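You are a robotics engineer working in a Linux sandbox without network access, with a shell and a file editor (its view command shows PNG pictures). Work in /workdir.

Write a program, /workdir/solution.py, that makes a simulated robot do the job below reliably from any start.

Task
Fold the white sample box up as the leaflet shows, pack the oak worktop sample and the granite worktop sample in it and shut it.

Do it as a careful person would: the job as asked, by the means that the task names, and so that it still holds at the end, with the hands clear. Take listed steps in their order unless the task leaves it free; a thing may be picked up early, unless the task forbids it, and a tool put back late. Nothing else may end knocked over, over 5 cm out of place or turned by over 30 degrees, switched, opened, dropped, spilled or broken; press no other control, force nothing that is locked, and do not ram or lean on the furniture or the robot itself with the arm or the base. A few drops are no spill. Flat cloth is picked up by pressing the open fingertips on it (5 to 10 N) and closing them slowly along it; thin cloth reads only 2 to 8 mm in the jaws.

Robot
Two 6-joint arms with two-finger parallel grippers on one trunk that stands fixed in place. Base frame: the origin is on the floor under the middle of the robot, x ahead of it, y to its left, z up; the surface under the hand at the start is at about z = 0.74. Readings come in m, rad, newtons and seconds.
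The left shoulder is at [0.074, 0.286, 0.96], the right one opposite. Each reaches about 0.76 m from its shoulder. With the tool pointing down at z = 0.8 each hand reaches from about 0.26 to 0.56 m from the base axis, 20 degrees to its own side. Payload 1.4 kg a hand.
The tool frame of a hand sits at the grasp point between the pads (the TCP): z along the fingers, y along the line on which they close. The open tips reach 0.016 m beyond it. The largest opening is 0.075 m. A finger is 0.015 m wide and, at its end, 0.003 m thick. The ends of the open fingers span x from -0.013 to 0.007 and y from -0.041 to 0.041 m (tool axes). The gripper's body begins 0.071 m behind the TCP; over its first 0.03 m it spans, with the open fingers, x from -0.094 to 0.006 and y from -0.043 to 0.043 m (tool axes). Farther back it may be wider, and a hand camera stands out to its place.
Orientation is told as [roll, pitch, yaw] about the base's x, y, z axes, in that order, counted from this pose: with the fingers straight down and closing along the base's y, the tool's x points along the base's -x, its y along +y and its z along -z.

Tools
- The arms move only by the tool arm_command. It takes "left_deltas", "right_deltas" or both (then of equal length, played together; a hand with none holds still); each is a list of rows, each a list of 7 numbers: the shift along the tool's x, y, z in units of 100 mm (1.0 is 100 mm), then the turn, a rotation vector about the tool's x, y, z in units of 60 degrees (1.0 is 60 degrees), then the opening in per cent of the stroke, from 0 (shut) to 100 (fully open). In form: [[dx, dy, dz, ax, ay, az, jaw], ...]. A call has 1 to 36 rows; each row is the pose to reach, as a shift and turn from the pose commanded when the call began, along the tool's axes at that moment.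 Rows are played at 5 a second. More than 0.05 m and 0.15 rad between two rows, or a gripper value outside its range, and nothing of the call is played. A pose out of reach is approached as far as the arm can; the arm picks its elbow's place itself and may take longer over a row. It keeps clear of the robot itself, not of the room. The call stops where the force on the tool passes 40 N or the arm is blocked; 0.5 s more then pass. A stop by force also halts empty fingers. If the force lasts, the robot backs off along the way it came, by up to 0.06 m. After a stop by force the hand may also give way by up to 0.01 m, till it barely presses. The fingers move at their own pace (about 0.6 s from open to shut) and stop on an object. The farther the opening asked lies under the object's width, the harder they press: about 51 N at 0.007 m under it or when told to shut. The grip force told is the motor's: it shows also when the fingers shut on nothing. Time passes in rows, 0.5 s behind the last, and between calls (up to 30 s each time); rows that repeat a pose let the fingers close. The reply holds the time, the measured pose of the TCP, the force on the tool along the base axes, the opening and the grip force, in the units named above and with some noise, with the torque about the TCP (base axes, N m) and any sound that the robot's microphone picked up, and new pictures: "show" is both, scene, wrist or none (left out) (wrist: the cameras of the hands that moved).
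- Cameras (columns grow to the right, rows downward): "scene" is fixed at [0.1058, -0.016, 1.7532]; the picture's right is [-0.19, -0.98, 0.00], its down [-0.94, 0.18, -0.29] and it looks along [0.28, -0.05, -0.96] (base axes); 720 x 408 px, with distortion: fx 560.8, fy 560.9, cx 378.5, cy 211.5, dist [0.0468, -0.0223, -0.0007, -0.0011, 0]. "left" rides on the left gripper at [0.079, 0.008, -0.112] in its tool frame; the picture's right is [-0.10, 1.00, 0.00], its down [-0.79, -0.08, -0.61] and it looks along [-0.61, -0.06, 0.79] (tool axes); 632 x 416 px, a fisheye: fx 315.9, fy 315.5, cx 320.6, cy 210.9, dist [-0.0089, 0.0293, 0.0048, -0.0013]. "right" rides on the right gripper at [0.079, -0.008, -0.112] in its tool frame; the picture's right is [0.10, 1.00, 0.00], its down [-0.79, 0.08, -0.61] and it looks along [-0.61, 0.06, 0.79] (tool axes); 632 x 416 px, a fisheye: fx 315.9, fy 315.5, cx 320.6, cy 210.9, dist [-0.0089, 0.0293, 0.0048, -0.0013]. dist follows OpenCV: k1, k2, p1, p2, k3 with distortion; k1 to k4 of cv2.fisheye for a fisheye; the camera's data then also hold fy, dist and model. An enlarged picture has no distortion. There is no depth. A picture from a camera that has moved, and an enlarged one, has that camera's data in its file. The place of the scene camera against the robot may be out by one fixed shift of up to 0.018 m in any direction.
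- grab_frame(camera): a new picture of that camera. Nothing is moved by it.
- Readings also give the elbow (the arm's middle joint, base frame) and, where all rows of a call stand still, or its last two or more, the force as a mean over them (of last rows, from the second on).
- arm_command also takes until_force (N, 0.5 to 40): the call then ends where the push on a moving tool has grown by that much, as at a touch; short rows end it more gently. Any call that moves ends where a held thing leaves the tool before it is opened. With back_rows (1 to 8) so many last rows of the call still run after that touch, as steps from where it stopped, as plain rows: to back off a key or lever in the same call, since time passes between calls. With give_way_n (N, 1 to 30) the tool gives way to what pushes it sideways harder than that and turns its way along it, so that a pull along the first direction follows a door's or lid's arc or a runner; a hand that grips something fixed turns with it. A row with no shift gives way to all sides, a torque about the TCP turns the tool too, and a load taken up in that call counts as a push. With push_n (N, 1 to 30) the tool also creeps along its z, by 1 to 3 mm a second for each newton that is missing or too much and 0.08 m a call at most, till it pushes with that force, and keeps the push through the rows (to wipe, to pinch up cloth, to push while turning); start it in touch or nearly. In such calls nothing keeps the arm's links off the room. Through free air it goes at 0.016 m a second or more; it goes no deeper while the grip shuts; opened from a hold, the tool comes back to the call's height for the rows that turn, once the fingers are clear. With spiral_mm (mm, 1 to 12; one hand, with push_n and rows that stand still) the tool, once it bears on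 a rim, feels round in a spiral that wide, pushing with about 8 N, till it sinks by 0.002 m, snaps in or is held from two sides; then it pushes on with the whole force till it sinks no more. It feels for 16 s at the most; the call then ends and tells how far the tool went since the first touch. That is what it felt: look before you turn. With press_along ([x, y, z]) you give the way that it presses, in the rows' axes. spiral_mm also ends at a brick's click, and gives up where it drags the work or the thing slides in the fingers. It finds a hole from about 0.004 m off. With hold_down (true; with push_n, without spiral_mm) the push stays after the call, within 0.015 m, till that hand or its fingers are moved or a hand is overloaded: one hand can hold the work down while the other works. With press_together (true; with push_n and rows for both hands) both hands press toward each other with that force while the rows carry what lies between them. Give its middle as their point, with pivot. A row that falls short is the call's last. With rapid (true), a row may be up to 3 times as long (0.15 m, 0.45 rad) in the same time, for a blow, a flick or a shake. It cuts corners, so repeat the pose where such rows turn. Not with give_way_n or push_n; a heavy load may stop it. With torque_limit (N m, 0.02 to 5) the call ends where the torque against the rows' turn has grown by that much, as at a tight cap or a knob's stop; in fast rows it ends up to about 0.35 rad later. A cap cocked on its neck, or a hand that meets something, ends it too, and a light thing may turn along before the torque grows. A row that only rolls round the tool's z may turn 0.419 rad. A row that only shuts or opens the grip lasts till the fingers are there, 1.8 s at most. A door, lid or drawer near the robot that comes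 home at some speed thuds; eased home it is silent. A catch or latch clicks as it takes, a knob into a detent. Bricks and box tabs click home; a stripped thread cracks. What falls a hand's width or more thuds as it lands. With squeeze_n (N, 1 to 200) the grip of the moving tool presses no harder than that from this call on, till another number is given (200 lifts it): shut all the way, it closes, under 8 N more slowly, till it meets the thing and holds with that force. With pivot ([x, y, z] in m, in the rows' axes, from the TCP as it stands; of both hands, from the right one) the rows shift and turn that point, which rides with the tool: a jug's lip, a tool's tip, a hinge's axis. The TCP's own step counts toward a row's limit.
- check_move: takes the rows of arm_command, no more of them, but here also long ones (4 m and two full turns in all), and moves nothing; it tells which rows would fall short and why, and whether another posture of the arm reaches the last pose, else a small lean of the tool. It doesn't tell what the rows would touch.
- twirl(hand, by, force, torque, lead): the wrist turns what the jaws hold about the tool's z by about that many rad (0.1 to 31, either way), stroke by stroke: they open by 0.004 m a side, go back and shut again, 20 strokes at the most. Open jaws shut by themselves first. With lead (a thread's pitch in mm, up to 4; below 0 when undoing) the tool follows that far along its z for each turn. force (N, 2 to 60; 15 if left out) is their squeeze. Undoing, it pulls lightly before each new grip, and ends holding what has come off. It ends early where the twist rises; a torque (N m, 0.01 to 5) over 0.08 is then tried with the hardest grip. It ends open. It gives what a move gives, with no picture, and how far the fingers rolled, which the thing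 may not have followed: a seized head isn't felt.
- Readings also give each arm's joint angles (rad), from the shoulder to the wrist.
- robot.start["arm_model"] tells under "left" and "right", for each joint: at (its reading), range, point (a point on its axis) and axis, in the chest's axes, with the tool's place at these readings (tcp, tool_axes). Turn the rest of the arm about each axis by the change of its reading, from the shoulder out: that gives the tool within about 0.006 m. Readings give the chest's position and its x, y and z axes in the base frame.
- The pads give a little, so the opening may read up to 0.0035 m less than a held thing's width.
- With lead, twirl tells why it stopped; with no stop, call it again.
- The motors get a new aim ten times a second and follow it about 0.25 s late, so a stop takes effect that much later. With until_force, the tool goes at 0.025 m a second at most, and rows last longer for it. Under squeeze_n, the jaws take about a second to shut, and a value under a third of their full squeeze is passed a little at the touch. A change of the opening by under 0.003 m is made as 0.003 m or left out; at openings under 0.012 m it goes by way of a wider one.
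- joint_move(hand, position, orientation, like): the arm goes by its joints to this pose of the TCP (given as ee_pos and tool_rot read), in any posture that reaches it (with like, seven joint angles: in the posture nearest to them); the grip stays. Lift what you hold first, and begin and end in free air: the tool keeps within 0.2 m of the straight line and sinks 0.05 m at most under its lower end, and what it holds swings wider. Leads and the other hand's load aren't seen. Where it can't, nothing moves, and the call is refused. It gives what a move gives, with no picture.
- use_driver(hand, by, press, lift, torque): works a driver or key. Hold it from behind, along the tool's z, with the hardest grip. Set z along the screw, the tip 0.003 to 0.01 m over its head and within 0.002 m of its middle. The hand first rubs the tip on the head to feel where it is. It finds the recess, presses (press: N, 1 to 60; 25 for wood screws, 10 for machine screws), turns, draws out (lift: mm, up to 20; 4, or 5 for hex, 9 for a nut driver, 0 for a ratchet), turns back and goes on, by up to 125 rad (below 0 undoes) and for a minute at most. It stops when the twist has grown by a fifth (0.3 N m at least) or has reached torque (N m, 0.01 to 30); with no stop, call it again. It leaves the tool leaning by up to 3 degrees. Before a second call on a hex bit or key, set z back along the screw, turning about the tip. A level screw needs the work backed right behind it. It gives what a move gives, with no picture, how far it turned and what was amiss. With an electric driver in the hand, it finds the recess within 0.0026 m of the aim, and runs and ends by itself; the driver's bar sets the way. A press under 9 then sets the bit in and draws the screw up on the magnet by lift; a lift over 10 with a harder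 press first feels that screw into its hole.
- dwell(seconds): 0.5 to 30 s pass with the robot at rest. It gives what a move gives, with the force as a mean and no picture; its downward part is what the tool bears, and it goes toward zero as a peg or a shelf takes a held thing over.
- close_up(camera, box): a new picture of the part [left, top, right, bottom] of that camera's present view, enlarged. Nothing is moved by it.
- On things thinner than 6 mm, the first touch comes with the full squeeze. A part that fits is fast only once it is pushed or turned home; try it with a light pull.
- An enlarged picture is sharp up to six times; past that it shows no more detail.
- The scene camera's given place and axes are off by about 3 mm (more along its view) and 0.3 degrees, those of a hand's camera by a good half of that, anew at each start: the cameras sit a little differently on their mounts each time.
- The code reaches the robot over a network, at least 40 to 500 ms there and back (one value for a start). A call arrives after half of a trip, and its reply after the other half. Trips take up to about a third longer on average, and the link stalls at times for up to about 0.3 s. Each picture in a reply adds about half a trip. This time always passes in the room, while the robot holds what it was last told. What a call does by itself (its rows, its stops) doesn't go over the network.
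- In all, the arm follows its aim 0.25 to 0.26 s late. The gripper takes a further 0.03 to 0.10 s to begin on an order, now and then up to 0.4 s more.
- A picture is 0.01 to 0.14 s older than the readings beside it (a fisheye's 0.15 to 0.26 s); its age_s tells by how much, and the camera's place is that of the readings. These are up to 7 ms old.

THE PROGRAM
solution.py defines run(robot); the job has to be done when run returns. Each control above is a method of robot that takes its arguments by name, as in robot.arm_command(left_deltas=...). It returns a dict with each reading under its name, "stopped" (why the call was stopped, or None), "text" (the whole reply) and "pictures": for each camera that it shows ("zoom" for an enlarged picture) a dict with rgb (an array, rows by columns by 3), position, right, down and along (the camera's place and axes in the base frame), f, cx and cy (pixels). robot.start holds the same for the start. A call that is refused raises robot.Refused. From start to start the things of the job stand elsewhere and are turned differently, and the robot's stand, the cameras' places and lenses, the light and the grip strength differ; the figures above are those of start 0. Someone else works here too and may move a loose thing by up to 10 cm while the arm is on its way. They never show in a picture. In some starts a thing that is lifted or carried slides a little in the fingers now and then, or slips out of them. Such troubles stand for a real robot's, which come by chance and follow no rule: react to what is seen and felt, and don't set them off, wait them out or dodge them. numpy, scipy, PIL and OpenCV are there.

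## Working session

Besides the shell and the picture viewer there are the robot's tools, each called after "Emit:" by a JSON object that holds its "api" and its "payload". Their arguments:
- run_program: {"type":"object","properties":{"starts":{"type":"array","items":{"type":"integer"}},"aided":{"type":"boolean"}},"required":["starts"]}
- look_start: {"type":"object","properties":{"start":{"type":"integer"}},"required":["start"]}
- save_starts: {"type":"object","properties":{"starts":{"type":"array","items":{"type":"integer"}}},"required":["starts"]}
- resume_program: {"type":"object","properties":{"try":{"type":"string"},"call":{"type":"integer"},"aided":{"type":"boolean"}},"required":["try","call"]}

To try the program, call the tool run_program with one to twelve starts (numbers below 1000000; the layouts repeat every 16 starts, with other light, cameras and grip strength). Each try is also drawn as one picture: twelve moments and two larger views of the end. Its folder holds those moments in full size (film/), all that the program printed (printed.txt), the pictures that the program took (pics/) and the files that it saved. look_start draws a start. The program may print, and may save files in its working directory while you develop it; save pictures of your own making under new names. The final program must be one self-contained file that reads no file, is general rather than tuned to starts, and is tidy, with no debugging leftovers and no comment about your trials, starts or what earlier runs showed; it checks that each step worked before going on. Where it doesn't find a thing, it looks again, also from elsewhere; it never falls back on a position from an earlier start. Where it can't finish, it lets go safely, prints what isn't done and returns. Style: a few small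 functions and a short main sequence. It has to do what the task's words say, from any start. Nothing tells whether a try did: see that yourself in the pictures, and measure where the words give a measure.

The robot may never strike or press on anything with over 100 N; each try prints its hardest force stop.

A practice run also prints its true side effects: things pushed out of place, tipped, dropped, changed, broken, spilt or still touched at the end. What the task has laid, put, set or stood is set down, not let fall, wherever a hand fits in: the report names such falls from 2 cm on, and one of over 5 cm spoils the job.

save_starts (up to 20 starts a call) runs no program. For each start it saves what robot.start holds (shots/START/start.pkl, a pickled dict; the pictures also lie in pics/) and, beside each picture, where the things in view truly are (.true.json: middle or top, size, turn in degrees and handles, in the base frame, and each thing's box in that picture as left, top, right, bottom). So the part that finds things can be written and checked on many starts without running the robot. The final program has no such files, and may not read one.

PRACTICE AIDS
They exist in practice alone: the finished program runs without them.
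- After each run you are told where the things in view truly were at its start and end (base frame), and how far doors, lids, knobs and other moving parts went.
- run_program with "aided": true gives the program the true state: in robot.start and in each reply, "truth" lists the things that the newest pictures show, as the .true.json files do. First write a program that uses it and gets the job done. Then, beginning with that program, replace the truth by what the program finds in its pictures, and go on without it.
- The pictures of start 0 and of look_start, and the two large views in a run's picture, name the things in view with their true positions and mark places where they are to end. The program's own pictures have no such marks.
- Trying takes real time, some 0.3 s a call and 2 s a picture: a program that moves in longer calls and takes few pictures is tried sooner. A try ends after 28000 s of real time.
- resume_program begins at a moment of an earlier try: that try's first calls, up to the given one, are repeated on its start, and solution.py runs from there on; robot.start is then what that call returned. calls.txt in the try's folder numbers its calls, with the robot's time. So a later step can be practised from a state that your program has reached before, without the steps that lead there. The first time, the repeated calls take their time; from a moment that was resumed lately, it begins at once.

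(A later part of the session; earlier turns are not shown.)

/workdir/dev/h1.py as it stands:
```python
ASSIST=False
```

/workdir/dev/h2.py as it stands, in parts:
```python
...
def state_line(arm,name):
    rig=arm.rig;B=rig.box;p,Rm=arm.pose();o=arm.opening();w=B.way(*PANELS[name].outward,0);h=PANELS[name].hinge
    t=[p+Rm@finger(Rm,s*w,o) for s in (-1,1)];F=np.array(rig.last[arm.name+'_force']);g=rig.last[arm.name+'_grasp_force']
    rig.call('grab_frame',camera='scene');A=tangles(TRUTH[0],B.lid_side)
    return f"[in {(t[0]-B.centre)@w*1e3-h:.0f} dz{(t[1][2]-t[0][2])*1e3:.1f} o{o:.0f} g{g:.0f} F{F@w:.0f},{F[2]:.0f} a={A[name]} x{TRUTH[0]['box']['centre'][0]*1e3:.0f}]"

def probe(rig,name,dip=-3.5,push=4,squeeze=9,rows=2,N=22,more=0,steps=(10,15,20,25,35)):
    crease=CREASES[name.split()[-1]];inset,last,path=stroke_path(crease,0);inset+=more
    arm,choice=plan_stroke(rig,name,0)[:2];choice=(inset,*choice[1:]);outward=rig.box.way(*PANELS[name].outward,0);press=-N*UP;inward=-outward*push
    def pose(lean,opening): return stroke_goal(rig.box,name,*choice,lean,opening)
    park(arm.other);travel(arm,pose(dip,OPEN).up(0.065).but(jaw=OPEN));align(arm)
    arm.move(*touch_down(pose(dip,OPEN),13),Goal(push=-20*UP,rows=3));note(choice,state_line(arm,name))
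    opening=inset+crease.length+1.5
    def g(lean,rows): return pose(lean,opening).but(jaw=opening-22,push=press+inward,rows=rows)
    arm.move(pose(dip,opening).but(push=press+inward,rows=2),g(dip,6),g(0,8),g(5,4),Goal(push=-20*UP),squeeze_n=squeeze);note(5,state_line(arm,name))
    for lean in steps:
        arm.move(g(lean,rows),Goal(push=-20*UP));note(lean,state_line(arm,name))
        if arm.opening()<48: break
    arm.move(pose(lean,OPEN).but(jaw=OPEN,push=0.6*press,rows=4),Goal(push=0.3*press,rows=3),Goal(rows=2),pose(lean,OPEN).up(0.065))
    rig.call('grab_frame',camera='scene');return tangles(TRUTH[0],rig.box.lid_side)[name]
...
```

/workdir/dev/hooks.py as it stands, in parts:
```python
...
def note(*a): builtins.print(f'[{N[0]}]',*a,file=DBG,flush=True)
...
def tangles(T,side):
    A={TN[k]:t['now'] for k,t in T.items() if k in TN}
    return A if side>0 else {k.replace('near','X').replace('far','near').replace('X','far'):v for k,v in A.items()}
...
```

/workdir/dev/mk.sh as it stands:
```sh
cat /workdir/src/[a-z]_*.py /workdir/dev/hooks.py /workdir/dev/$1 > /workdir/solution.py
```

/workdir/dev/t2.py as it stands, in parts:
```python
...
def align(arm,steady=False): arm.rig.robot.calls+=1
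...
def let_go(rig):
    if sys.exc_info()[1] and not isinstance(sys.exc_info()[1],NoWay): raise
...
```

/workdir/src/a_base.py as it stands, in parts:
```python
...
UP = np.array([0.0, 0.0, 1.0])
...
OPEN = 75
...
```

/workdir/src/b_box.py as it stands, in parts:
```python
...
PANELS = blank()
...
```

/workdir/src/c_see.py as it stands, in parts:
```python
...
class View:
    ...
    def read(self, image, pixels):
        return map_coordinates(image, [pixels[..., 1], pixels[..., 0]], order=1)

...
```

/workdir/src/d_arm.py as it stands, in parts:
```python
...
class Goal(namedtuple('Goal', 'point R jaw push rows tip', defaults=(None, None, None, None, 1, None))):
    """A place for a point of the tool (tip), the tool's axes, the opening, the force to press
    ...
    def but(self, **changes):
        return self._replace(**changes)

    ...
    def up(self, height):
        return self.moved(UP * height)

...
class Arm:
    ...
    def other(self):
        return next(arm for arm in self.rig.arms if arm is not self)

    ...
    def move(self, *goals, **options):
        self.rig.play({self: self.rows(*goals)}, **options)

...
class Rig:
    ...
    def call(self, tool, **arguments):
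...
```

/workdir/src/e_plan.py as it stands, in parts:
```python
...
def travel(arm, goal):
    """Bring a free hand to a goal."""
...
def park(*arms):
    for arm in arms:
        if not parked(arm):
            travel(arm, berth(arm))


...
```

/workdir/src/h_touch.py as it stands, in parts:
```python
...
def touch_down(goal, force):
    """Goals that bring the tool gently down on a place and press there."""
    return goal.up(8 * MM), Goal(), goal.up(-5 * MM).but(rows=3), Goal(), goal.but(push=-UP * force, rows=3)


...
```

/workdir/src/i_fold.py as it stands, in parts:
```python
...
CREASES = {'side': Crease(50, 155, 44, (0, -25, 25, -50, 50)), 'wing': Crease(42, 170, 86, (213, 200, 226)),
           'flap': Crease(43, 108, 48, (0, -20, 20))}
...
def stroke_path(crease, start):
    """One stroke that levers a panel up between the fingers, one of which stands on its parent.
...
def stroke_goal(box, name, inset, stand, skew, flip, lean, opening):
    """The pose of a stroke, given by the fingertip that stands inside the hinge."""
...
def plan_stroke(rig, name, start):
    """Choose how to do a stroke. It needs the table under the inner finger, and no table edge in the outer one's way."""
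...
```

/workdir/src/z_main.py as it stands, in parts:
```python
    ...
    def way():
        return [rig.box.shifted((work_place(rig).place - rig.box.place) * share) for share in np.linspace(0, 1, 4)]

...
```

Emit:
{"api": "resume_program", "payload": {"try": "143_start17", "call": 121, "aided": true}}

```text
start 17: the program ran to its end; ended at 498 s after 43 calls; force stops 0; side effects: none; picture: runs/151_start17/film.png
truly, at the start (base frame, m): white sample box middle [0.524, 0.003, 0.741], turned 29.0 degrees; oak worktop sample middle [0.46, 0.45, 0.75], turned 71.0 degrees; white sample box inside top [0.523, 0.004, 0.743], turned 29.0 degrees; granite worktop sample middle [0.559, -0.318, 0.75], turned 174.0 degrees; white sample box left lid wing middle [0.339, 0.13, 0.741], turned to 0.0 degrees (shut 90.0, open 0.0); white sample box lid flap middle [0.385, 0.256, 0.741], turned to 0.0 degrees (shut 90.0, open 0.0); white sample box lid middle [0.429, 0.176, 0.741], turned to -0.0 degrees (shut 90.0, open 0.0); white sample box left back ear middle [0.378, 0.038, 0.741], turned to 0.0 degrees (shut 90.0, open 0.0); white sample box back wall middle [0.475, 0.092, 0.741], turned to -0.0 degrees (shut 90.0, open 0.0); white sample box right lid wing middle [0.516, 0.227, 0.741], turned to 0.0 degrees (shut 90.0, open 0.0); white sample box right back ear middle [0.573, 0.144, 0.741], turned to 0.0 degrees (shut 90.0, open 0.0); white sample box left side middle [0.427, -0.051, 0.741], turned to 0.0 degrees (shut 90.0, open 0.0); white sample box right side middle [0.621, 0.056, 0.741], turned to 0.0 degrees (shut 90.0, open 0.0); white sample box left front ear middle [0.476, -0.141, 0.741], turned to -0.0 degrees (shut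 90.0, open 0.0); white sample box front wall middle [0.573, -0.086, 0.741], turned to -0.0 degrees (shut 90.0, open 0.0); white sample box wall top middle [0.586, -0.11, 0.741], turned to -0.0 degrees (shut 90.0, open 0.0)
truly, at the end (base frame, m): white sample box middle [0.423, -0.035, 0.741], turned 1.0 degrees; oak worktop sample middle [0.46, 0.45, 0.75], turned 71.0 degrees; white sample box inside top [0.423, -0.033, 0.743], turned 1.0 degrees; granite worktop sample middle [0.464, -0.431, 0.75], turned 90.0 degrees; white sample box right side middle [0.535, -0.033, 0.742], turned to 0.1 degrees (shut 90.0, open 0.0); white sample box right front ear middle [0.536, -0.135, 0.742], turned to 0.2 degrees (shut 90.0, open 0.0); white sample box front wall middle [0.425, -0.136, 0.742], turned to 0.1 degrees (shut 90.0, open 0.0); white sample box wall top middle [0.426, -0.164, 0.742], turned to -0.1 degrees (shut 90.0, open 0.0); white sample box inner wall middle [0.426, -0.191, 0.742], turned to -0.0 degrees (shut 90.0, open 0.0); white sample box right back ear middle [0.533, 0.068, 0.742], turned to 0.3 degrees (shut 90.0, open 0.0); white sample box left side middle [0.336, -0.036, 0.766], turned to 88.2 degrees (shut 90.0, open 0.0); white sample box back wall middle [0.422, 0.066, 0.741], turned to 0.0 degrees (shut 90.0, open 0.0); white sample box left front ear middle [0.328, -0.137, 0.766], turned to -20.4 degrees (shut 90.0, open 0.0); white sample box left back ear middle [0.325, 0.062, 0.766], turned to -20.6 degrees (shut 90.0, open 0.0); white sample box right lid wing middle [0.52, 0.167, 0.742], turned to 0.2 degrees (shut 90.0, open 0.0); white sample box lid middle [0.42, 0.162, 0.741], turned to -0.0 degrees (shut 90.0, open 0.0)
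truly, parts that move: white sample box left lid wing turns from 90 (shut) to 0 (open) degrees: 0 at the start, 0 to 0.1 on the way, 0.1 at the end; white sample box lid flap turns from 90 (shut) to 0 (open) degrees: 0 at the start, 0 to 0.1 on the way, 0.1 at the end; white sample box lid turns from 90 (shut) to 0 (open) degrees: -0 at the start, -0.1 to -0 on the way, -0 at the end; white sample box left back ear turns from 90 (shut) to 0 (open) degrees: 0 at the start, -20.7 to 0 on the way, -20.6 at the end; white sample box back wall turns from 90 (shut) to 0 (open) degrees: -0 at the start, -0 to 0.1 on the way, 0 at the end; white sample box right lid wing turns from 90 (shut) to 0 (open) degrees: 0 at the start, 0 to 0.2 on the way, 0.2 at the end; white sample box right back ear turns from 90 (shut) to 0 (open) degrees: 0 at the start, 0 to 0.4 on the way, 0.3 at the end; white sample box left side turns from 90 (shut) to 0 (open) degrees: 0 at the start, 0 to 88.8 on the way, 88.2 at the end
```

Emit:
{"api": "resume_program", "payload": {"try": "143_start30", "call": 130, "aided": true}}

```text
start 30: the program ran to its end; ended at 545 s after 47 calls; force stops 0; side effects: none; picture: runs/152_start30/film.png
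truly, at the start (base frame, m): white sample box middle [0.458, 0.014, 0.741], turned 32.0 degrees; oak worktop sample middle [0.394, 0.396, 0.75], turned 167.0 degrees; white sample box inside top [0.457, 0.016, 0.743], turned 32.0 degrees; granite worktop sample middle [0.455, -0.303, 0.75], turned -41.0 degrees; white sample box left lid wing middle [0.267, 0.132, 0.741], turned to 0.0 degrees (shut 90.0, open 0.0); white sample box lid middle [0.354, 0.182, 0.741], turned to -0.0 degrees (shut 90.0, open 0.0); white sample box left front ear middle [0.417, -0.131, 0.741], turned to -0.0 degrees (shut 90.0, open 0.0); white sample box left back ear middle [0.31, 0.042, 0.741], turned to 0.0 degrees (shut 90.0, open 0.0); white sample box back wall middle [0.404, 0.1, 0.741], turned to -0.0 degrees (shut 90.0, open 0.0); white sample box left side middle [0.363, -0.044, 0.741], turned to 0.0 degrees (shut 90.0, open 0.0); white sample box lid flap middle [0.306, 0.26, 0.741], turned to 0.0 degrees (shut 90.0, open 0.0); white sample box right lid wing middle [0.438, 0.238, 0.741], turned to 0.0 degrees (shut 90.0, open 0.0); white sample box front wall middle [0.511, -0.072, 0.741], turned to -0.0 degrees (shut 90.0, open 0.0); white sample box wall top middle [0.525, -0.096, 0.741], turned to -0.0 degrees (shut 90.0, open 0.0); white sample box inner wall middle [0.54, -0.119, 0.741], turned to -0.0 degrees (shut 90.0, open 0.0); white sample box right back ear middle [0.499, 0.158, 0.741], turned to 0.0 degrees (shut 90.0, open 0.0)
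truly, at the end (base frame, m): white sample box middle [0.403, -0.032, 0.741], turned 2.0 degrees; oak worktop sample middle [0.394, 0.396, 0.75], turned 167.0 degrees; white sample box inside top [0.402, -0.03, 0.743], turned 2.0 degrees; granite worktop sample middle [0.495, -0.439, 0.75], turned -91.0 degrees; white sample box right front ear middle [0.518, -0.13, 0.742], turned to 0.2 degrees (shut 90.0, open 0.0); white sample box front wall middle [0.407, -0.133, 0.742], turned to 0.0 degrees (shut 90.0, open 0.0); white sample box right side middle [0.514, -0.027, 0.742], turned to 0.2 degrees (shut 90.0, open 0.0); white sample box wall top middle [0.408, -0.161, 0.742], turned to -0.0 degrees (shut 90.0, open 0.0); white sample box inner wall middle [0.409, -0.188, 0.742], turned to -0.0 degrees (shut 90.0, open 0.0); white sample box left side middle [0.316, -0.035, 0.766], turned to 88.6 degrees (shut 90.0, open 0.0); white sample box left front ear middle [0.309, -0.136, 0.766], turned to -22.1 degrees (shut 90.0, open 0.0); white sample box right back ear middle [0.509, 0.073, 0.742], turned to 0.1 degrees (shut 90.0, open 0.0); white sample box back wall middle [0.398, 0.069, 0.741], turned to 0.0 degrees (shut 90.0, open 0.0); white sample box left back ear middle [0.301, 0.063, 0.766], turned to -22.3 degrees (shut 90.0, open 0.0); white sample box lid flap middle [0.391, 0.257, 0.742], turned to 0.1 degrees (shut 90.0, open 0.0); white sample box right lid wing middle [0.495, 0.172, 0.742], turned to 0.1 degrees (shut 90.0, open 0.0)
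truly, parts that move: white sample box left lid wing turns from 90 (shut) to 0 (open) degrees: 0 at the start, 0 to 0 on the way, 0 at the end; white sample box lid turns from 90 (shut) to 0 (open) degrees: -0 at the start, -0.1 to -0 on the way, -0 at the end; white sample box left front ear turns from 90 (shut) to 0 (open) degrees: -0 at the start, -22.2 to -0 on the way, -22.1 at the end; white sample box left back ear turns from 90 (shut) to 0 (open) degrees: 0 at the start, -22.4 to 0 on the way, -22.3 at the end; white sample box back wall turns from 90 (shut) to 0 (open) degrees: -0 at the start, -0 to 0.1 on the way, 0 at the end; white sample box left side turns from 90 (shut) to 0 (open) degrees: 0 at the start, 0 to 89.1 on the way, 88.6 at the end; white sample box lid flap turns from 90 (shut) to 0 (open) degrees: 0 at the start, 0 to 0.1 on the way, 0.1 at the end; white sample box right lid wing turns from 90 (shut) to 0 (open) degrees: 0 at the start, 0 to 0.1 on the way, 0.1 at the end
```

```bash
cd /workdir; cat runs/151_start17/dbg.txt runs/152_start30/dbg.txt | cut -c1-150 | grep -v "align\|swing\|STOP"
```

```text
[125] (np.float64(16.0), -50, 20, -1) [in -17 dz-3.1 o74 g0 F1,17 a=0.0 x434]
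[127] 5 [in -16 dz5.1 o62 g7 F5,16 a=8.7 x436]
[129] 10 [in -16 dz6.6 o46 g0 F2,19 a=0.1 x437]
[131] {} 0.1
[135] (np.float64(19.0), -25, 30, -1) [in -20 dz-3.3 o75 g0 F-3,17 a=0.1 x435]
[137] 5 [in -22 dz5.4 o66 g7 F1,18 a=9.6 x436]
[139] 10 [in -21 dz6.7 o49 g0 F-2,17 a=0.3 x436]
[141] 15 [in -22 dz10.2 o49 g0 F-2,17 a=0.3 x436]
[143] 20 [in -23 dz14.4 o49 g0 F1,17 a=0.3 x436]
[144] {'more': 3} setback stopped in row 4 (right hand): the arm was blocked (hand on 
[152] (np.float64(19.0), -25, 30, -1) [in -16 dz-3.0 o75 g0 F3,16 a=0.3 x429]
[154] 5 [in -17 dz5.5 o61 g10 F1,16 a=10.5 x430]
[156] 10 [in -17 dz7.2 o49 g0 F1,18 a=0.1 x429]
[158] 15 [in -19 dz11.0 o48 g0 F2,17 a=0.1 x429]
[160] 20 [in -20 dz15.1 o48 g0 F2,16 a=0.1 x429]
[161] {'more': 3, 'N': 26} setback stopped in row 4 (right hand): the arm was blocked (hand on 
[164] real 102
[134] (np.float64(16.0), -50, 20, -1) [in -17 dz-3.0 o74 g0 F-6,18 a=0.1 x404]
[136] 5 [in -12 dz2.9 o45 g0 F-2,18 a=0.5 x407]
[138] 10 [in -13 dz6.9 o45 g0 F2,18 a=0.5 x407]
[140] {} 0.5
[144] (np.float64(19.0), -50, 20, -1) [in -20 dz-2.8 o74 g0 F-1,19 a=0.5 x406]
[146] 5 [in -17 dz6.1 o66 g8 F3,17 a=9.9 x407]
[148] 10 [in -17 dz7.9 o50 g0 F-1,17 a=0.2 x408]
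[150] 15 [in -17 dz11.8 o50 g0 F2,18 a=0.2 x408]
[152] 20 [in -18 dz15.8 o50 g0 F0,17 a=0.2 x408]
[154] 25 [in -19 dz19.7 o50 g0 F3,15 a=0.2 x408]
[155] {'more': 3} setback stopped in row 3 (right hand): the arm was blocked (hand on 
[163] (np.float64(19.0), -50, 20, -1) [in -18 dz-2.9 o74 g0 F-5,17 a=0.2 x404]
[165] 5 [in -16 dz6.3 o64 g7 F-2,16 a=9.9 x405]
[167] 10 [in -15 dz7.9 o49 g0 F1,17 a=0.2 x406]
[169] 15 [in -15 dz12.0 o49 g0 F2,17 a=0.2 x406]
[171] 20 [in -16 dz15.5 o48 g0 F3,16 a=0.2 x406]
[173] 25 [in -17 dz19.5 o48 g0 F1,14 a=0.2 x406]
[174] {'more': 3, 'N': 26} setback stopped in row 4 (right hand): the arm was blocked (hand on 
[177] real 100
```

```bash
cd /workdir/dev; python3 - <<'E'
s=open('h2.py').read();s=s[:s.index('def probe')]+'''
def probe(rig,name,dip=-3.5,push=4.5,squeeze=16,rows=1,N=27,more=2):
    crease=CREASES[name.split()[-1]];inset,last,path=stroke_path(crease,0);inset+=more
    arm,choice=plan_stroke(rig,name,0)[:2];choice=(inset,*choice[1:]);outward=rig.box.way(*PANELS[name].outward,0);press=-22*UP;inward=-outward*push
    def pose(lean,opening): return stroke_goal(rig.box,name,*choice,lean,opening)
    park(arm.other);travel(arm,pose(dip,OPEN).up(0.065).but(jaw=OPEN));align(arm)
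    arm.move(*touch_down(pose(dip,OPEN),13),Goal(push=-20*UP,rows=3))
    opening=inset+crease.length+1.5
    def g(lean,rows,press=press): return pose(lean,opening).but(jaw=opening-22,push=press+inward,rows=rows)
    arm.move(pose(dip,opening).but(push=press+inward,rows=2),g(dip,6),g(1,8),Goal(push=-20*UP),squeeze_n=9);note(choice,state_line(arm,name))
    arm.move(g(1,4,-N*UP),*(g(lean,rows,-N*UP) for lean in range(5,36,5)),Goal(push=-N*UP+inward,rows=2),pose(35,opening).but(jaw=opening,push=press,rows=2),
        pose(35,OPEN).but(jaw=OPEN,push=0.6*press,rows=3),Goal(push=0.3*press,rows=2),Goal(rows=2),pose(35,OPEN).up(0.03),pose(17,OPEN).up(0.065),squeeze_n=squeeze)
    rig.call('grab_frame',camera='scene');return tangles(TRUTH[0],rig.box.lid_side)[name],TRUTH[0]['box']['centre']
def main(rig):
    for kw in ({},dict(squeeze=20),dict(rows=2),dict(squeeze=12)):
        try:
            a=probe(rig,'far side',**kw);note(kw,a)
            if a[0]>5: break
        except Setback as e: note(kw,'setback',str(e)[:60]);let_go(rig)
'''
open('h2.py','w').write(s)
E
sh mk.sh h2.py
```

```text
(no output)
```

Emit:
{"api": "resume_program", "payload": {"try": "143_start17", "call": 121, "aided": true}}

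```text
start 17: the program ran to its end; ended at 482 s after 21 calls; force stops 0; side effects: none; picture: runs/153_start17/film.png
truly, at the start (base frame, m): white sample box middle [0.524, 0.003, 0.741], turned 29.0 degrees; oak worktop sample middle [0.46, 0.45, 0.75], turned 71.0 degrees; white sample box inside top [0.523, 0.004, 0.743], turned 29.0 degrees; granite worktop sample middle [0.559, -0.318, 0.75], turned 174.0 degrees; white sample box left lid wing middle [0.339, 0.13, 0.741], turned to 0.0 degrees (shut 90.0, open 0.0); white sample box lid flap middle [0.385, 0.256, 0.741], turned to 0.0 degrees (shut 90.0, open 0.0); white sample box lid middle [0.429, 0.176, 0.741], turned to -0.0 degrees (shut 90.0, open 0.0); white sample box left back ear middle [0.378, 0.038, 0.741], turned to 0.0 degrees (shut 90.0, open 0.0); white sample box back wall middle [0.475, 0.092, 0.741], turned to -0.0 degrees (shut 90.0, open 0.0); white sample box right lid wing middle [0.516, 0.227, 0.741], turned to 0.0 degrees (shut 90.0, open 0.0); white sample box right back ear middle [0.573, 0.144, 0.741], turned to 0.0 degrees (shut 90.0, open 0.0); white sample box left side middle [0.427, -0.051, 0.741], turned to 0.0 degrees (shut 90.0, open 0.0); white sample box right side middle [0.621, 0.056, 0.741], turned to 0.0 degrees (shut 90.0, open 0.0); white sample box left front ear middle [0.476, -0.141, 0.741], turned to -0.0 degrees (shut 90.0, open 0.0); white sample box front wall middle [0.573, -0.086, 0.741], turned to -0.0 degrees (shut 90.0, open 0.0); white sample box wall top middle [0.586, -0.11, 0.741], turned to -0.0 degrees (shut 90.0, open 0.0)
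truly, at the end (base frame, m): white sample box middle [0.416, -0.038, 0.741], turned 0.0 degrees; oak worktop sample middle [0.46, 0.45, 0.75], turned 71.0 degrees; white sample box inside top [0.416, -0.036, 0.743], turned 0.0 degrees; granite worktop sample middle [0.464, -0.431, 0.75], turned 90.0 degrees; white sample box right side middle [0.527, -0.038, 0.744], turned to 5.8 degrees (shut 90.0, open 0.0); white sample box right front ear middle [0.526, -0.141, 0.744], turned to 0.1 degrees (shut 90.0, open 0.0); white sample box front wall middle [0.415, -0.139, 0.742], turned to 0.5 degrees (shut 90.0, open 0.0); white sample box wall top middle [0.415, -0.167, 0.742], turned to -0.1 degrees (shut 90.0, open 0.0); white sample box right back ear middle [0.527, 0.062, 0.744], turned to 0.2 degrees (shut 90.0, open 0.0); white sample box inner wall middle [0.415, -0.195, 0.742], turned to -0.0 degrees (shut 90.0, open 0.0); white sample box back wall middle [0.416, 0.063, 0.742], turned to 0.0 degrees (shut 90.0, open 0.0); white sample box left side middle [0.329, -0.038, 0.766], turned to 88.1 degrees (shut 90.0, open 0.0); white sample box left front ear middle [0.318, -0.138, 0.766], turned to -20.4 degrees (shut 90.0, open 0.0); white sample box left back ear middle [0.319, 0.061, 0.766], turned to -20.6 degrees (shut 90.0, open 0.0); white sample box right lid wing middle [0.518, 0.162, 0.742], turned to 0.3 degrees (shut 90.0, open 0.0); white sample box lid middle [0.417, 0.159, 0.742], turned to -0.0 degrees (shut 90.0, open 0.0)
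truly, parts that move: white sample box left lid wing turns from 90 (shut) to 0 (open) degrees: 0 at the start, 0 to 0.1 on the way, 0.1 at the end; white sample box lid flap turns from 90 (shut) to 0 (open) degrees: 0 at the start, 0 to 0.1 on the way, 0.1 at the end; white sample box lid turns from 90 (shut) to 0 (open) degrees: -0 at the start, -0.1 to -0 on the way, -0 at the end; white sample box left back ear turns from 90 (shut) to 0 (open) degrees: 0 at the start, -20.7 to 0 on the way, -20.6 at the end; white sample box back wall turns from 90 (shut) to 0 (open) degrees: -0 at the start, -0 to 0.1 on the way, 0 at the end; white sample box right lid wing turns from 90 (shut) to 0 (open) degrees: 0 at the start, 0 to 0.3 on the way, 0.3 at the end; white sample box right back ear turns from 90 (shut) to 0 (open) degrees: 0 at the start, 0 to 0.3 on the way, 0.2 at the end; white sample box left side turns from 90 (shut) to 0 (open) degrees: 0 at the start, 0 to 88.8 on the way, 88.1 at the end
```

Emit:
{"api": "resume_program", "payload": {"try": "143_start30", "call": 130, "aided": true}}

```text
start 30: the program ran to its end; ended at 491 s after 14 calls; force stops 0; side effects: none; picture: runs/154_start30/film.png
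truly, at the start (base frame, m): white sample box middle [0.458, 0.014, 0.741], turned 32.0 degrees; oak worktop sample middle [0.394, 0.396, 0.75], turned 167.0 degrees; white sample box inside top [0.457, 0.016, 0.743], turned 32.0 degrees; granite worktop sample middle [0.455, -0.303, 0.75], turned -41.0 degrees; white sample box left lid wing middle [0.267, 0.132, 0.741], turned to 0.0 degrees (shut 90.0, open 0.0); white sample box lid middle [0.354, 0.182, 0.741], turned to -0.0 degrees (shut 90.0, open 0.0); white sample box left front ear middle [0.417, -0.131, 0.741], turned to -0.0 degrees (shut 90.0, open 0.0); white sample box left back ear middle [0.31, 0.042, 0.741], turned to 0.0 degrees (shut 90.0, open 0.0); white sample box back wall middle [0.404, 0.1, 0.741], turned to -0.0 degrees (shut 90.0, open 0.0); white sample box left side middle [0.363, -0.044, 0.741], turned to 0.0 degrees (shut 90.0, open 0.0); white sample box lid flap middle [0.306, 0.26, 0.741], turned to 0.0 degrees (shut 90.0, open 0.0); white sample box right lid wing middle [0.438, 0.238, 0.741], turned to 0.0 degrees (shut 90.0, open 0.0); white sample box front wall middle [0.511, -0.072, 0.741], turned to -0.0 degrees (shut 90.0, open 0.0); white sample box wall top middle [0.525, -0.096, 0.741], turned to -0.0 degrees (shut 90.0, open 0.0); white sample box inner wall middle [0.54, -0.119, 0.741], turned to -0.0 degrees (shut 90.0, open 0.0); white sample box right back ear middle [0.499, 0.158, 0.741], turned to 0.0 degrees (shut 90.0, open 0.0)
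truly, at the end (base frame, m): white sample box middle [0.404, -0.031, 0.741], turned 3.0 degrees; oak worktop sample middle [0.394, 0.396, 0.75], turned 167.0 degrees; white sample box inside top [0.404, -0.03, 0.743], turned 3.0 degrees; granite worktop sample middle [0.495, -0.439, 0.75], turned -91.0 degrees; white sample box right side middle [0.515, -0.026, 0.746], turned to 9.8 degrees (shut 90.0, open 0.0); white sample box right front ear middle [0.52, -0.128, 0.746], turned to 0.2 degrees (shut 90.0, open 0.0); white sample box front wall middle [0.409, -0.133, 0.742], turned to 0.1 degrees (shut 90.0, open 0.0); white sample box wall top middle [0.411, -0.16, 0.742], turned to -0.0 degrees (shut 90.0, open 0.0); white sample box right back ear middle [0.509, 0.075, 0.746], turned to 0.1 degrees (shut 90.0, open 0.0); white sample box inner wall middle [0.412, -0.188, 0.742], turned to -0.0 degrees (shut 90.0, open 0.0); white sample box back wall middle [0.399, 0.07, 0.742], turned to 0.0 degrees (shut 90.0, open 0.0); white sample box left side middle [0.317, -0.036, 0.766], turned to 88.8 degrees (shut 90.0, open 0.0); white sample box left front ear middle [0.311, -0.137, 0.766], turned to -22.1 degrees (shut 90.0, open 0.0); white sample box left back ear middle [0.302, 0.062, 0.766], turned to -22.3 degrees (shut 90.0, open 0.0); white sample box right lid wing middle [0.494, 0.174, 0.742], turned to 0.1 degrees (shut 90.0, open 0.0); white sample box lid flap middle [0.389, 0.257, 0.742], turned to 0.1 degrees (shut 90.0, open 0.0)
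truly, parts that move: white sample box left lid wing turns from 90 (shut) to 0 (open) degrees: 0 at the start, 0 to 0 on the way, 0 at the end; white sample box lid turns from 90 (shut) to 0 (open) degrees: -0 at the start, -0 to -0 on the way, -0 at the end; white sample box left front ear turns from 90 (shut) to 0 (open) degrees: -0 at the start, -22.2 to -0 on the way, -22.1 at the end; white sample box left back ear turns from 90 (shut) to 0 (open) degrees: 0 at the start, -22.4 to 0 on the way, -22.3 at the end; white sample box back wall turns from 90 (shut) to 0 (open) degrees: -0 at the start, -0 to -0 on the way, 0 at the end; white sample box left side turns from 90 (shut) to 0 (open) degrees: 0 at the start, 0 to 89.1 on the way, 88.8 at the end; white sample box lid flap turns from 90 (shut) to 0 (open) degrees: 0 at the start, 0 to 0.1 on the way, 0.1 at the end; white sample box right lid wing turns from 90 (shut) to 0 (open) degrees: 0 at the start, 0 to 0.1 on the way, 0.1 at the end
```

```bash
cd /workdir; cat runs/153_start17/dbg.txt runs/154_start30/dbg.txt | cut -c1-150 | grep -v "align\|swing\|STOP"
```

```text
[126] (np.float64(18.0), -50, 20, -1) [in -15 dz1.6 o62 g10 F2,18 a=5.1 x436]
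[128] {} (3.1, [0.432, -0.035, 0.741])
[133] (np.float64(18.0), -25, 30, -1) [in -19 dz1.2 o64 g8 F1,16 a=7.7 x432]
[135] {'squeeze': 20} (4.1, [0.422, -0.036, 0.741])
[140] (np.float64(18.0), -50, 20, -1) [in -16 dz1.6 o63 g8 F3,18 a=8.4 x423]
[142] {'rows': 2} (5.8, [0.416, -0.038, 0.741])
[142] real 90
[135] (np.float64(18.0), -50, 20, -1) [in -19 dz1.6 o68 g6 F1,19 a=4.5 x406]
[137] {} (0.1, [0.405, -0.031, 0.741])
[142] (np.float64(18.0), -50, 20, -1) [in -18 dz2.0 o68 g6 F-4,18 a=5.1 x407]
[144] {'squeeze': 20} (9.8, [0.404, -0.031, 0.741])
[144] real 61
```

```bash
cd /workdir/dev; sh mk.sh h1.py; python3 fl.py 143_start16 143_start23 143_start28 143_start24 143_start37 143_start31 143_start36 143_start38 | sed 's/out([^)]*)//g; s/ o7[345] g0 F[^ ]* / /' | cut -c1-120
```

```text
== 143_start16
71 fs 7 r in(-14,-0.5)  sk-0 | r in(-16,-4.3)  o58 g11 F6,17 sk-2
160 ns 12 l in(-7,1.1)  sk-10 | l in(-12,1.6)  o60 g10 F7,21 sk-8
383 nw 22 l in(-17,1.4)  sk9 | l in(-17,2.7)  o57 g8 F7,20 sk11
423 fw 12 l in(-23,1.8)  sk-1 | l in(-26,-1.2)  o60 g8 F4,17 sk1
453 flap 24 l in(-18,1.9)  sk-0 | l in(-19,2.5)  o60 g9 F5,21 sk-1
== 143_start23
60 fs 10 r in(-15,-0.4)  sk1 | r in(-19,-4.6)  o60 g10 F7,17 sk-0
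152 ns 18 l in(-6,-0.2)  sk-20 | l in(-13,1.7)  o60 g11 F7,21 sk-18
384 nw 22 l in(-13,-1.1)  sk-9 | l in(-16,0.9)  o56 g8 F6,19 sk-8
433 fw 13 l in(-23,0.4)  sk-1 | l in(-26,-2.8)  o60 g9 F6,17 sk-1
463 flap 24 l in(-17,-0.1)  sk-0 | l in(-18,0.4)  o59 g10 F5,20 sk-1
== 143_start28
71 fs 2 r in(-13,-0.4)  sk1 | r in(-13,-0.5)  o46 g0 F3,19 sk0
79 fs 17 r in(-14,-0.4)  sk1 | r in(-17,-1.3)  o61 g8 F5,20 sk-0
153 ns 15 r in(-10,1.4)  sk10 | r in(-12,1.9)  o60 g10 F8,21 sk8
347 nw 21 r in(-17,2.0)  sk-0 | r in(-16,2.8)  o56 g8 F9,23 sk-2
389 fw 0 r in(-24,1.6)  sk1 | r in(-25,-0.8)  o44 g0 F5,17 sk0
397 fw 0 r in(-23,1.4)  sk1 | r in(-24,-1.3)  o44 g0 F6,17 sk0
405 fw 4 r in(-24,1.2)  sk1 | r in(-20,-0.1)  o44 g0 F3,17 sk0
413 fw 12 r in(-27,2.4)  sk1 | r in(-21,-0.8)  o56 g7 F6,17 sk0
443 flap 6 r in(-18,1.8)  sk0 | r in(-15,2.3)  o47 g0 F4,20 sk1
451 flap 25 r in(-17,1.4)  sk-0 | r in(-16,2.0)  o55 g8 F6,21 sk0
== 143_start24
60 ns 20 l in(-9,1.4)  sk-19 | l in(-14,3.4)  o61 g10 F6,21 sk-18
118 fs 11 r in(-16,0.4)  sk-8 | r in(-15,-2.3)  o59 g8 F6,18 sk-9
279 nw 24 l in(-18,0.3)  sk1 | l in(-22,1.3)  o59 g13 F7,22 sk1
318 fw 14 l in(-23,1.5)  sk-2 | l in(-25,-1.5)  o62 g10 F2,20 sk-2
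348 flap 23 l in(-15,1.6)  sk-0 | l in(-18,2.3)  o58 g9 F4,23 sk-1
== 143_start37
59 fs 12 r in(-12,0.5)  sk1 | r in(-17,-1.0)  o62 g11 F6,18 sk-0
133 ns 13 l in(-8,2.0)  sk-19 | l in(-13,3.7)  o61 g13 F8,23 sk-18
305 nw 13 l in(-14,-0.3)  sk0 | l in(-17,1.3)  o58 g9 F8,22 sk1
350 fw 15 l in(-24,1.7)  sk-1 | l in(-24,-1.0)  o59 g12 F5,18 sk0
380 flap 24 l in(-18,1.6)  sk-0 | l in(-20,2.1)  o60 g8 F6,24 sk-1
== 143_start31
60 ns 19 l in(-10,0.3)  sk-9 | l in(-14,0.2)  o62 g13 F6,21 sk-9
123 fs 16 r in(-15,1.9)  sk-17 | r in(-22,-1.0)  o62 g9 F8,19 sk-19
297 nw 22 l in(-10,1.2)  sk-10 | l in(-15,3.2)  o55 g12 F8,23 sk-9
342 fw 12 l in(-24,0.9)  sk-1 | l in(-27,-2.5)  o60 g8 F7,19 sk-1
372 flap 25 l in(-18,0.4)  sk-1 | l in(-19,1.1)  o59 g12 F5,20 sk-1
== 143_start36
56 fs 11 l in(-13,0.4)  sk-1 | l in(-16,0.5)  o63 g10 F5,20 sk1
131 ns 12 r in(-7,0.1)  sk0 | r in(-10,1.4)  o58 g12 F7,20 sk-1
360 nw 24 l in(-16,0.8)  sk0 | l in(-18,2.4)  o58 g8 F8,24 sk1
407 fw 12 l in(-26,3.2)  sk-1 | l in(-26,-0.2)  o62 g8 F4,21 sk0
437 flap 23 l in(-16,1.7)  sk-0 | l in(-18,2.0)  o59 g7 F6,24 sk-1
== 143_start38
59 fs 0 r in(-15,0.5)  sk0 | r in(-13,-2.6)  o45 g0 F5,18 sk-0
69 fs 0 r in(-16,0.7)  sk-0
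77 fs 0 r in(-21,0.9)  sk0 | r in(-14,-3.2)  o46 g0 F4,19 sk-1
85 fs 11 r in(-20,0.1)  sk1 | r in(-17,-3.5)  o58 g12 F5,18 sk-1
170 ns 15 l in(-6,0.1)  sk-19 | l in(-11,1.9)  o58 g8 F8,20 sk-18
349 nw 20 l in(-10,1.0)  sk-9 | l in(-12,3.1)  o53 g9 F6,22 sk-9
402 fw 3 l in(-26,0.9)  sk-2 | l in(-22,-2.3)  o43 g0 F4,20 sk-0
410 fw 4 l in(-26,0.9)  sk-1 | l in(-23,-2.5)  o44 g0 F8,19 sk-0
418 fw 10 l in(-26,0.9)  sk-1 | l in(-13,-1.5)  o44 g7 F5,15 sk0
448 flap 20 l in(-17,0.7)  sk-1 | l in(-14,1.4)  o55 g10 F4,21 sk-1
```

```bash
cd /workdir/dev; python3 - <<'E'
s=open('h2.py').read();s=s[:s.index('def probe')]+'''
def probe(rig,name,dip=-3.5,push=4.5,squeeze=30,rows=1,N=25,more=2,rate=0.3,first=3.2):
    crease=CREASES[name.split()[-1]];inset,last,path=stroke_path(crease,0);inset+=more
    arm,choice=plan_stroke(rig,name,0)[:2];choice=(inset,*choice[1:]);outward=rig.box.way(*PANELS[name].outward,0);press=-22*UP;inward=-outward*push
    def pose(lean,opening): return stroke_goal(rig.box,name,*choice,lean,opening)
    park(arm.other);travel(arm,pose(dip,OPEN).up(0.065).but(jaw=OPEN));align(arm)
    arm.move(*touch_down(pose(dip,OPEN),13),Goal(push=-20*UP,rows=3))
    opening=inset+crease.length+1.5
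    def g(lean,rows,press=press): return pose(lean,opening).but(jaw=opening-22,push=press+inward,rows=rows)
    arm.move(pose(dip,opening).but(push=press+inward,rows=2),g(dip,6),g(0,8),Goal(push=-20*UP),squeeze_n=9);note(choice,state_line(arm,name))
    o=arm.opening()
    def h(lean,rows): return pose(lean,o-rate*lean).but(jaw=o-first-rate*lean,push=-N*UP+inward,rows=rows)
    arm.move(h(0,3),*(h(lean,rows) for lean in range(5,36,5)),Goal(push=-N*UP+inward,rows=2),pose(35,opening).but(jaw=opening,push=press,rows=2),
        pose(35,OPEN).but(jaw=OPEN,push=0.6*press,rows=3),Goal(push=0.3*press,rows=2),Goal(rows=2),pose(35,OPEN).up(0.03),pose(17,OPEN).up(0.065),squeeze_n=squeeze)
    rig.call('grab_frame',camera='scene');return tangles(TRUTH[0],rig.box.lid_side)[name],TRUTH[0]['box']['centre']
def main(rig):
    for kw in ({},dict(rows=2),dict(rate=0.45),dict(push=6.5)):
        try:
            a=probe(rig,'far side',**kw);note(kw,a)
            if a[0]>5: break
        except Setback as e: note(kw,'setback',str(e)[:60]);let_go(rig)
'''
open('h2.py','w').write(s)
E
sh mk.sh h2.py
```

```text
(no output)
```

Emit:
{"api": "resume_program", "payload": {"try": "143_start17", "call": 121, "aided": true}}

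```text
start 17: the program ran to its end; ended at 516 s after 31 calls; force stops 1, the hardest at 40 N; side effects: none; picture: runs/155_start17/film.png
truly, at the start (base frame, m): white sample box middle [0.524, 0.003, 0.741], turned 29.0 degrees; oak worktop sample middle [0.46, 0.45, 0.75], turned 71.0 degrees; white sample box inside top [0.523, 0.004, 0.743], turned 29.0 degrees; granite worktop sample middle [0.559, -0.318, 0.75], turned 174.0 degrees; white sample box left lid wing middle [0.339, 0.13, 0.741], turned to 0.0 degrees (shut 90.0, open 0.0); white sample box lid flap middle [0.385, 0.256, 0.741], turned to 0.0 degrees (shut 90.0, open 0.0); white sample box lid middle [0.429, 0.176, 0.741], turned to -0.0 degrees (shut 90.0, open 0.0); white sample box left back ear middle [0.378, 0.038, 0.741], turned to 0.0 degrees (shut 90.0, open 0.0); white sample box back wall middle [0.475, 0.092, 0.741], turned to -0.0 degrees (shut 90.0, open 0.0); white sample box right lid wing middle [0.516, 0.227, 0.741], turned to 0.0 degrees (shut 90.0, open 0.0); white sample box right back ear middle [0.573, 0.144, 0.741], turned to 0.0 degrees (shut 90.0, open 0.0); white sample box left side middle [0.427, -0.051, 0.741], turned to 0.0 degrees (shut 90.0, open 0.0); white sample box right side middle [0.621, 0.056, 0.741], turned to 0.0 degrees (shut 90.0, open 0.0); white sample box left front ear middle [0.476, -0.141, 0.741], turned to -0.0 degrees (shut 90.0, open 0.0); white sample box front wall middle [0.573, -0.086, 0.741], turned to -0.0 degrees (shut 90.0, open 0.0); white sample box wall top middle [0.586, -0.11, 0.741], turned to -0.0 degrees (shut 90.0, open 0.0)
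truly, at the end (base frame, m): white sample box middle [0.408, -0.03, 0.741], turned -4.0 degrees; oak worktop sample middle [0.46, 0.45, 0.75], turned 71.0 degrees; white sample box inside top [0.408, -0.029, 0.743], turned -4.0 degrees; granite worktop sample middle [0.464, -0.431, 0.75], turned 90.0 degrees; white sample box right side middle [0.519, -0.037, 0.742], turned to 0.8 degrees (shut 90.0, open 0.0); white sample box right front ear middle [0.513, -0.139, 0.742], turned to 0.2 degrees (shut 90.0, open 0.0); white sample box front wall middle [0.402, -0.131, 0.742], turned to 0.3 degrees (shut 90.0, open 0.0); white sample box wall top middle [0.4, -0.159, 0.742], turned to -0.1 degrees (shut 90.0, open 0.0); white sample box right back ear middle [0.525, 0.063, 0.742], turned to 0.4 degrees (shut 90.0, open 0.0); white sample box inner wall middle [0.398, -0.187, 0.742], turned to -0.0 degrees (shut 90.0, open 0.0); white sample box back wall middle [0.414, 0.071, 0.741], turned to 0.0 degrees (shut 90.0, open 0.0); white sample box left side middle [0.321, -0.025, 0.766], turned to 88.0 degrees (shut 90.0, open 0.0); white sample box left front ear middle [0.305, -0.125, 0.766], turned to -20.4 degrees (shut 90.0, open 0.0); white sample box right lid wing middle [0.521, 0.164, 0.742], turned to 0.2 degrees (shut 90.0, open 0.0); white sample box left back ear middle [0.317, 0.075, 0.766], turned to -20.6 degrees (shut 90.0, open 0.0); white sample box lid middle [0.42, 0.167, 0.741], turned to -0.0 degrees (shut 90.0, open 0.0)
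truly, parts that move: white sample box left lid wing turns from 90 (shut) to 0 (open) degrees: 0 at the start, 0 to 0.1 on the way, 0.1 at the end; white sample box lid flap turns from 90 (shut) to 0 (open) degrees: 0 at the start, 0 to 0.1 on the way, 0.1 at the end; white sample box lid turns from 90 (shut) to 0 (open) degrees: -0 at the start, -0.1 to -0 on the way, -0 at the end; white sample box left back ear turns from 90 (shut) to 0 (open) degrees: 0 at the start, -20.7 to 0 on the way, -20.6 at the end; white sample box back wall turns from 90 (shut) to 0 (open) degrees: -0 at the start, -0 to 0.1 on the way, 0 at the end; white sample box right lid wing turns from 90 (shut) to 0 (open) degrees: 0 at the start, 0 to 0.2 on the way, 0.2 at the end; white sample box right back ear turns from 90 (shut) to 0 (open) degrees: 0 at the start, 0 to 0.4 on the way, 0.4 at the end; white sample box left side turns from 90 (shut) to 0 (open) degrees: 0 at the start, 0 to 88.8 on the way, 88 at the end
```

Emit:
{"api": "resume_program", "payload": {"try": "143_start30", "call": 130, "aided": true}}

```text
start 30: the program ran to its end; ended at 525 s after 21 calls; force stops 0; side effects: none; picture: runs/156_start30/film.png
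truly, at the start (base frame, m): white sample box middle [0.458, 0.014, 0.741], turned 32.0 degrees; oak worktop sample middle [0.394, 0.396, 0.75], turned 167.0 degrees; white sample box inside top [0.457, 0.016, 0.743], turned 32.0 degrees; granite worktop sample middle [0.455, -0.303, 0.75], turned -41.0 degrees; white sample box left lid wing middle [0.267, 0.132, 0.741], turned to 0.0 degrees (shut 90.0, open 0.0); white sample box lid middle [0.354, 0.182, 0.741], turned to -0.0 degrees (shut 90.0, open 0.0); white sample box left front ear middle [0.417, -0.131, 0.741], turned to -0.0 degrees (shut 90.0, open 0.0); white sample box left back ear middle [0.31, 0.042, 0.741], turned to 0.0 degrees (shut 90.0, open 0.0); white sample box back wall middle [0.404, 0.1, 0.741], turned to -0.0 degrees (shut 90.0, open 0.0); white sample box left side middle [0.363, -0.044, 0.741], turned to 0.0 degrees (shut 90.0, open 0.0); white sample box lid flap middle [0.306, 0.26, 0.741], turned to 0.0 degrees (shut 90.0, open 0.0); white sample box right lid wing middle [0.438, 0.238, 0.741], turned to 0.0 degrees (shut 90.0, open 0.0); white sample box front wall middle [0.511, -0.072, 0.741], turned to -0.0 degrees (shut 90.0, open 0.0); white sample box wall top middle [0.525, -0.096, 0.741], turned to -0.0 degrees (shut 90.0, open 0.0); white sample box inner wall middle [0.54, -0.119, 0.741], turned to -0.0 degrees (shut 90.0, open 0.0); white sample box right back ear middle [0.499, 0.158, 0.741], turned to 0.0 degrees (shut 90.0, open 0.0)
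truly, at the end (base frame, m): white sample box middle [0.388, -0.034, 0.741], turned 1.0 degrees; oak worktop sample middle [0.394, 0.396, 0.75], turned 167.0 degrees; white sample box inside top [0.388, -0.032, 0.743], turned 1.0 degrees; granite worktop sample middle [0.495, -0.439, 0.75], turned -91.0 degrees; white sample box right side middle [0.499, -0.033, 0.744], turned to 5.3 degrees (shut 90.0, open 0.0); white sample box right front ear middle [0.501, -0.135, 0.744], turned to 0.1 degrees (shut 90.0, open 0.0); white sample box front wall middle [0.39, -0.135, 0.742], turned to 0.3 degrees (shut 90.0, open 0.0); white sample box wall top middle [0.39, -0.163, 0.742], turned to -0.1 degrees (shut 90.0, open 0.0); white sample box right back ear middle [0.498, 0.068, 0.744], turned to 0.3 degrees (shut 90.0, open 0.0); white sample box inner wall middle [0.39, -0.191, 0.742], turned to -0.0 degrees (shut 90.0, open 0.0); white sample box back wall middle [0.387, 0.067, 0.741], turned to 0.0 degrees (shut 90.0, open 0.0); white sample box left side middle [0.301, -0.035, 0.766], turned to 88.4 degrees (shut 90.0, open 0.0); white sample box left front ear middle [0.291, -0.136, 0.766], turned to -22.0 degrees (shut 90.0, open 0.0); white sample box left back ear middle [0.289, 0.063, 0.766], turned to -22.3 degrees (shut 90.0, open 0.0); white sample box right lid wing middle [0.486, 0.168, 0.742], turned to 0.3 degrees (shut 90.0, open 0.0); white sample box lid flap middle [0.385, 0.255, 0.742], turned to 0.1 degrees (shut 90.0, open 0.0)
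truly, parts that move: white sample box left lid wing turns from 90 (shut) to 0 (open) degrees: 0 at the start, 0 to 0 on the way, 0 at the end; white sample box lid turns from 90 (shut) to 0 (open) degrees: -0 at the start, -0 to -0 on the way, -0 at the end; white sample box left front ear turns from 90 (shut) to 0 (open) degrees: -0 at the start, -22.2 to -0 on the way, -22 at the end; white sample box left back ear turns from 90 (shut) to 0 (open) degrees: 0 at the start, -22.4 to 0 on the way, -22.3 at the end; white sample box back wall turns from 90 (shut) to 0 (open) degrees: -0 at the start, -0 to -0 on the way, 0 at the end; white sample box left side turns from 90 (shut) to 0 (open) degrees: 0 at the start, 0 to 89.1 on the way, 88.4 at the end; white sample box lid flap turns from 90 (shut) to 0 (open) degrees: 0 at the start, 0 to 0.1 on the way, 0.1 at the end; white sample box right lid wing turns from 90 (shut) to 0 (open) degrees: 0 at the start, 0 to 0.3 on the way, 0.3 at the end
```

```bash
cd /workdir; cat runs/155_start17/dbg.txt runs/156_start30/dbg.txt | cut -c1-150 | grep -v "align\|swing\|STOP"
```

```text
[126] (np.float64(18.0), -50, 20, -1) [in -17 dz0.2 o64 g6 F-3,16 a=3.5 x435]
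[128] {} (0.4, [0.43, -0.035, 0.741])
[133] (np.float64(18.0), -25, 30, -1) [in -14 dz1.0 o59 g10 F2,17 a=4.9 x431]
[134] {'rows': 2} setback stopped in row 8 (right hand): the force on the tool passed 
[142] (np.float64(18.0), -50, 20, -1) [in -19 dz0.0 o64 g5 F1,19 a=3.7 x421]
[144] {'rate': 0.45} (0.2, [0.417, -0.033, 0.742])
[150] (np.float64(18.0), -50, 20, -1) [in -22 dz-1.0 o66 g6 F1,16 a=2.3 x416]
[152] {'push': 6.5} (0.8, [0.408, -0.03, 0.741])
[152] real 112
[135] (np.float64(18.0), -50, 20, -1) [in -16 dz1.0 o65 g9 F-3,18 a=4.0 x405]
[137] {} (0.4, [0.402, -0.032, 0.741])
[142] (np.float64(18.0), -50, 20, -1) [in -15 dz1.1 o65 g8 F-3,18 a=4.4 x403]
[144] {'rows': 2} (4.8, [0.396, -0.033, 0.741])
[149] (np.float64(18.0), -50, 20, -1) [in -16 dz0.3 o65 g10 F-1,17 a=8.2 x397]
[151] {'rate': 0.45} (5.3, [0.388, -0.034, 0.741])
[151] real 88
```

```bash
cd /workdir/dev; python3 - <<'E'
s=open('h2.py').read();s=s[:s.index('def probe')]+'''
def probe(rig,name,dip=-3.5,push=3,squeeze=12,N=19,more=2):
    crease=CREASES[name.split()[-1]];inset,last,path=stroke_path(crease,0);inset+=more
    arm,choice=plan_stroke(rig,name,0)[:2];choice=(inset,*choice[1:]);outward=rig.box.way(*PANELS[name].outward,0);press=-N*UP;inward=-outward*push
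    def pose(lean,opening): return stroke_goal(rig.box,name,*choice,lean,opening)
    park(arm.other);travel(arm,pose(dip,OPEN).up(0.065).but(jaw=OPEN));align(arm)
    arm.move(*touch_down(pose(dip,OPEN),13),Goal(push=press,rows=3))
    opening=inset+crease.length+1.5
    def g(lean,rows,press=press): return pose(lean,opening).but(jaw=opening-22,push=press+inward,rows=rows)
    arm.move(pose(dip,opening).but(push=press+inward,rows=2),g(dip,6),g(0,8),squeeze_n=squeeze);note(choice,state_line(arm,name))
    for lean in (3,5,6.5,8,9.5,11,13,16,20):
        arm.move(g(lean,2));note(lean,state_line(arm,name),np.array(rig.last[arm.name+'_ft_torque']).round(2).tolist(),round(arm.opening(),1),TRUTH[0]['left side']['centre'][2])
        if lean==6.5: cv2.imwrite('hand.png',rig.call('grab_frame',camera=arm.name)['pictures'][arm.name]['rgb'][...,::-1]);cv2.imwrite('other.png',rig.call('grab_frame',camera=arm.other.name)['pictures'][arm.other.name]['rgb'][...,::-1])
        if arm.opening()<51: break
    let_go(rig)
def main(rig):
    for kw in ({},dict(squeeze=7)):
        try: probe(rig,'far side',**kw)
        except Setback as e: note(kw,'setback',str(e)[:60]);let_go(rig)
'''
open('h2.py','w').write(s)
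E
sh mk.sh h2.py
```

```text
(no output)
```

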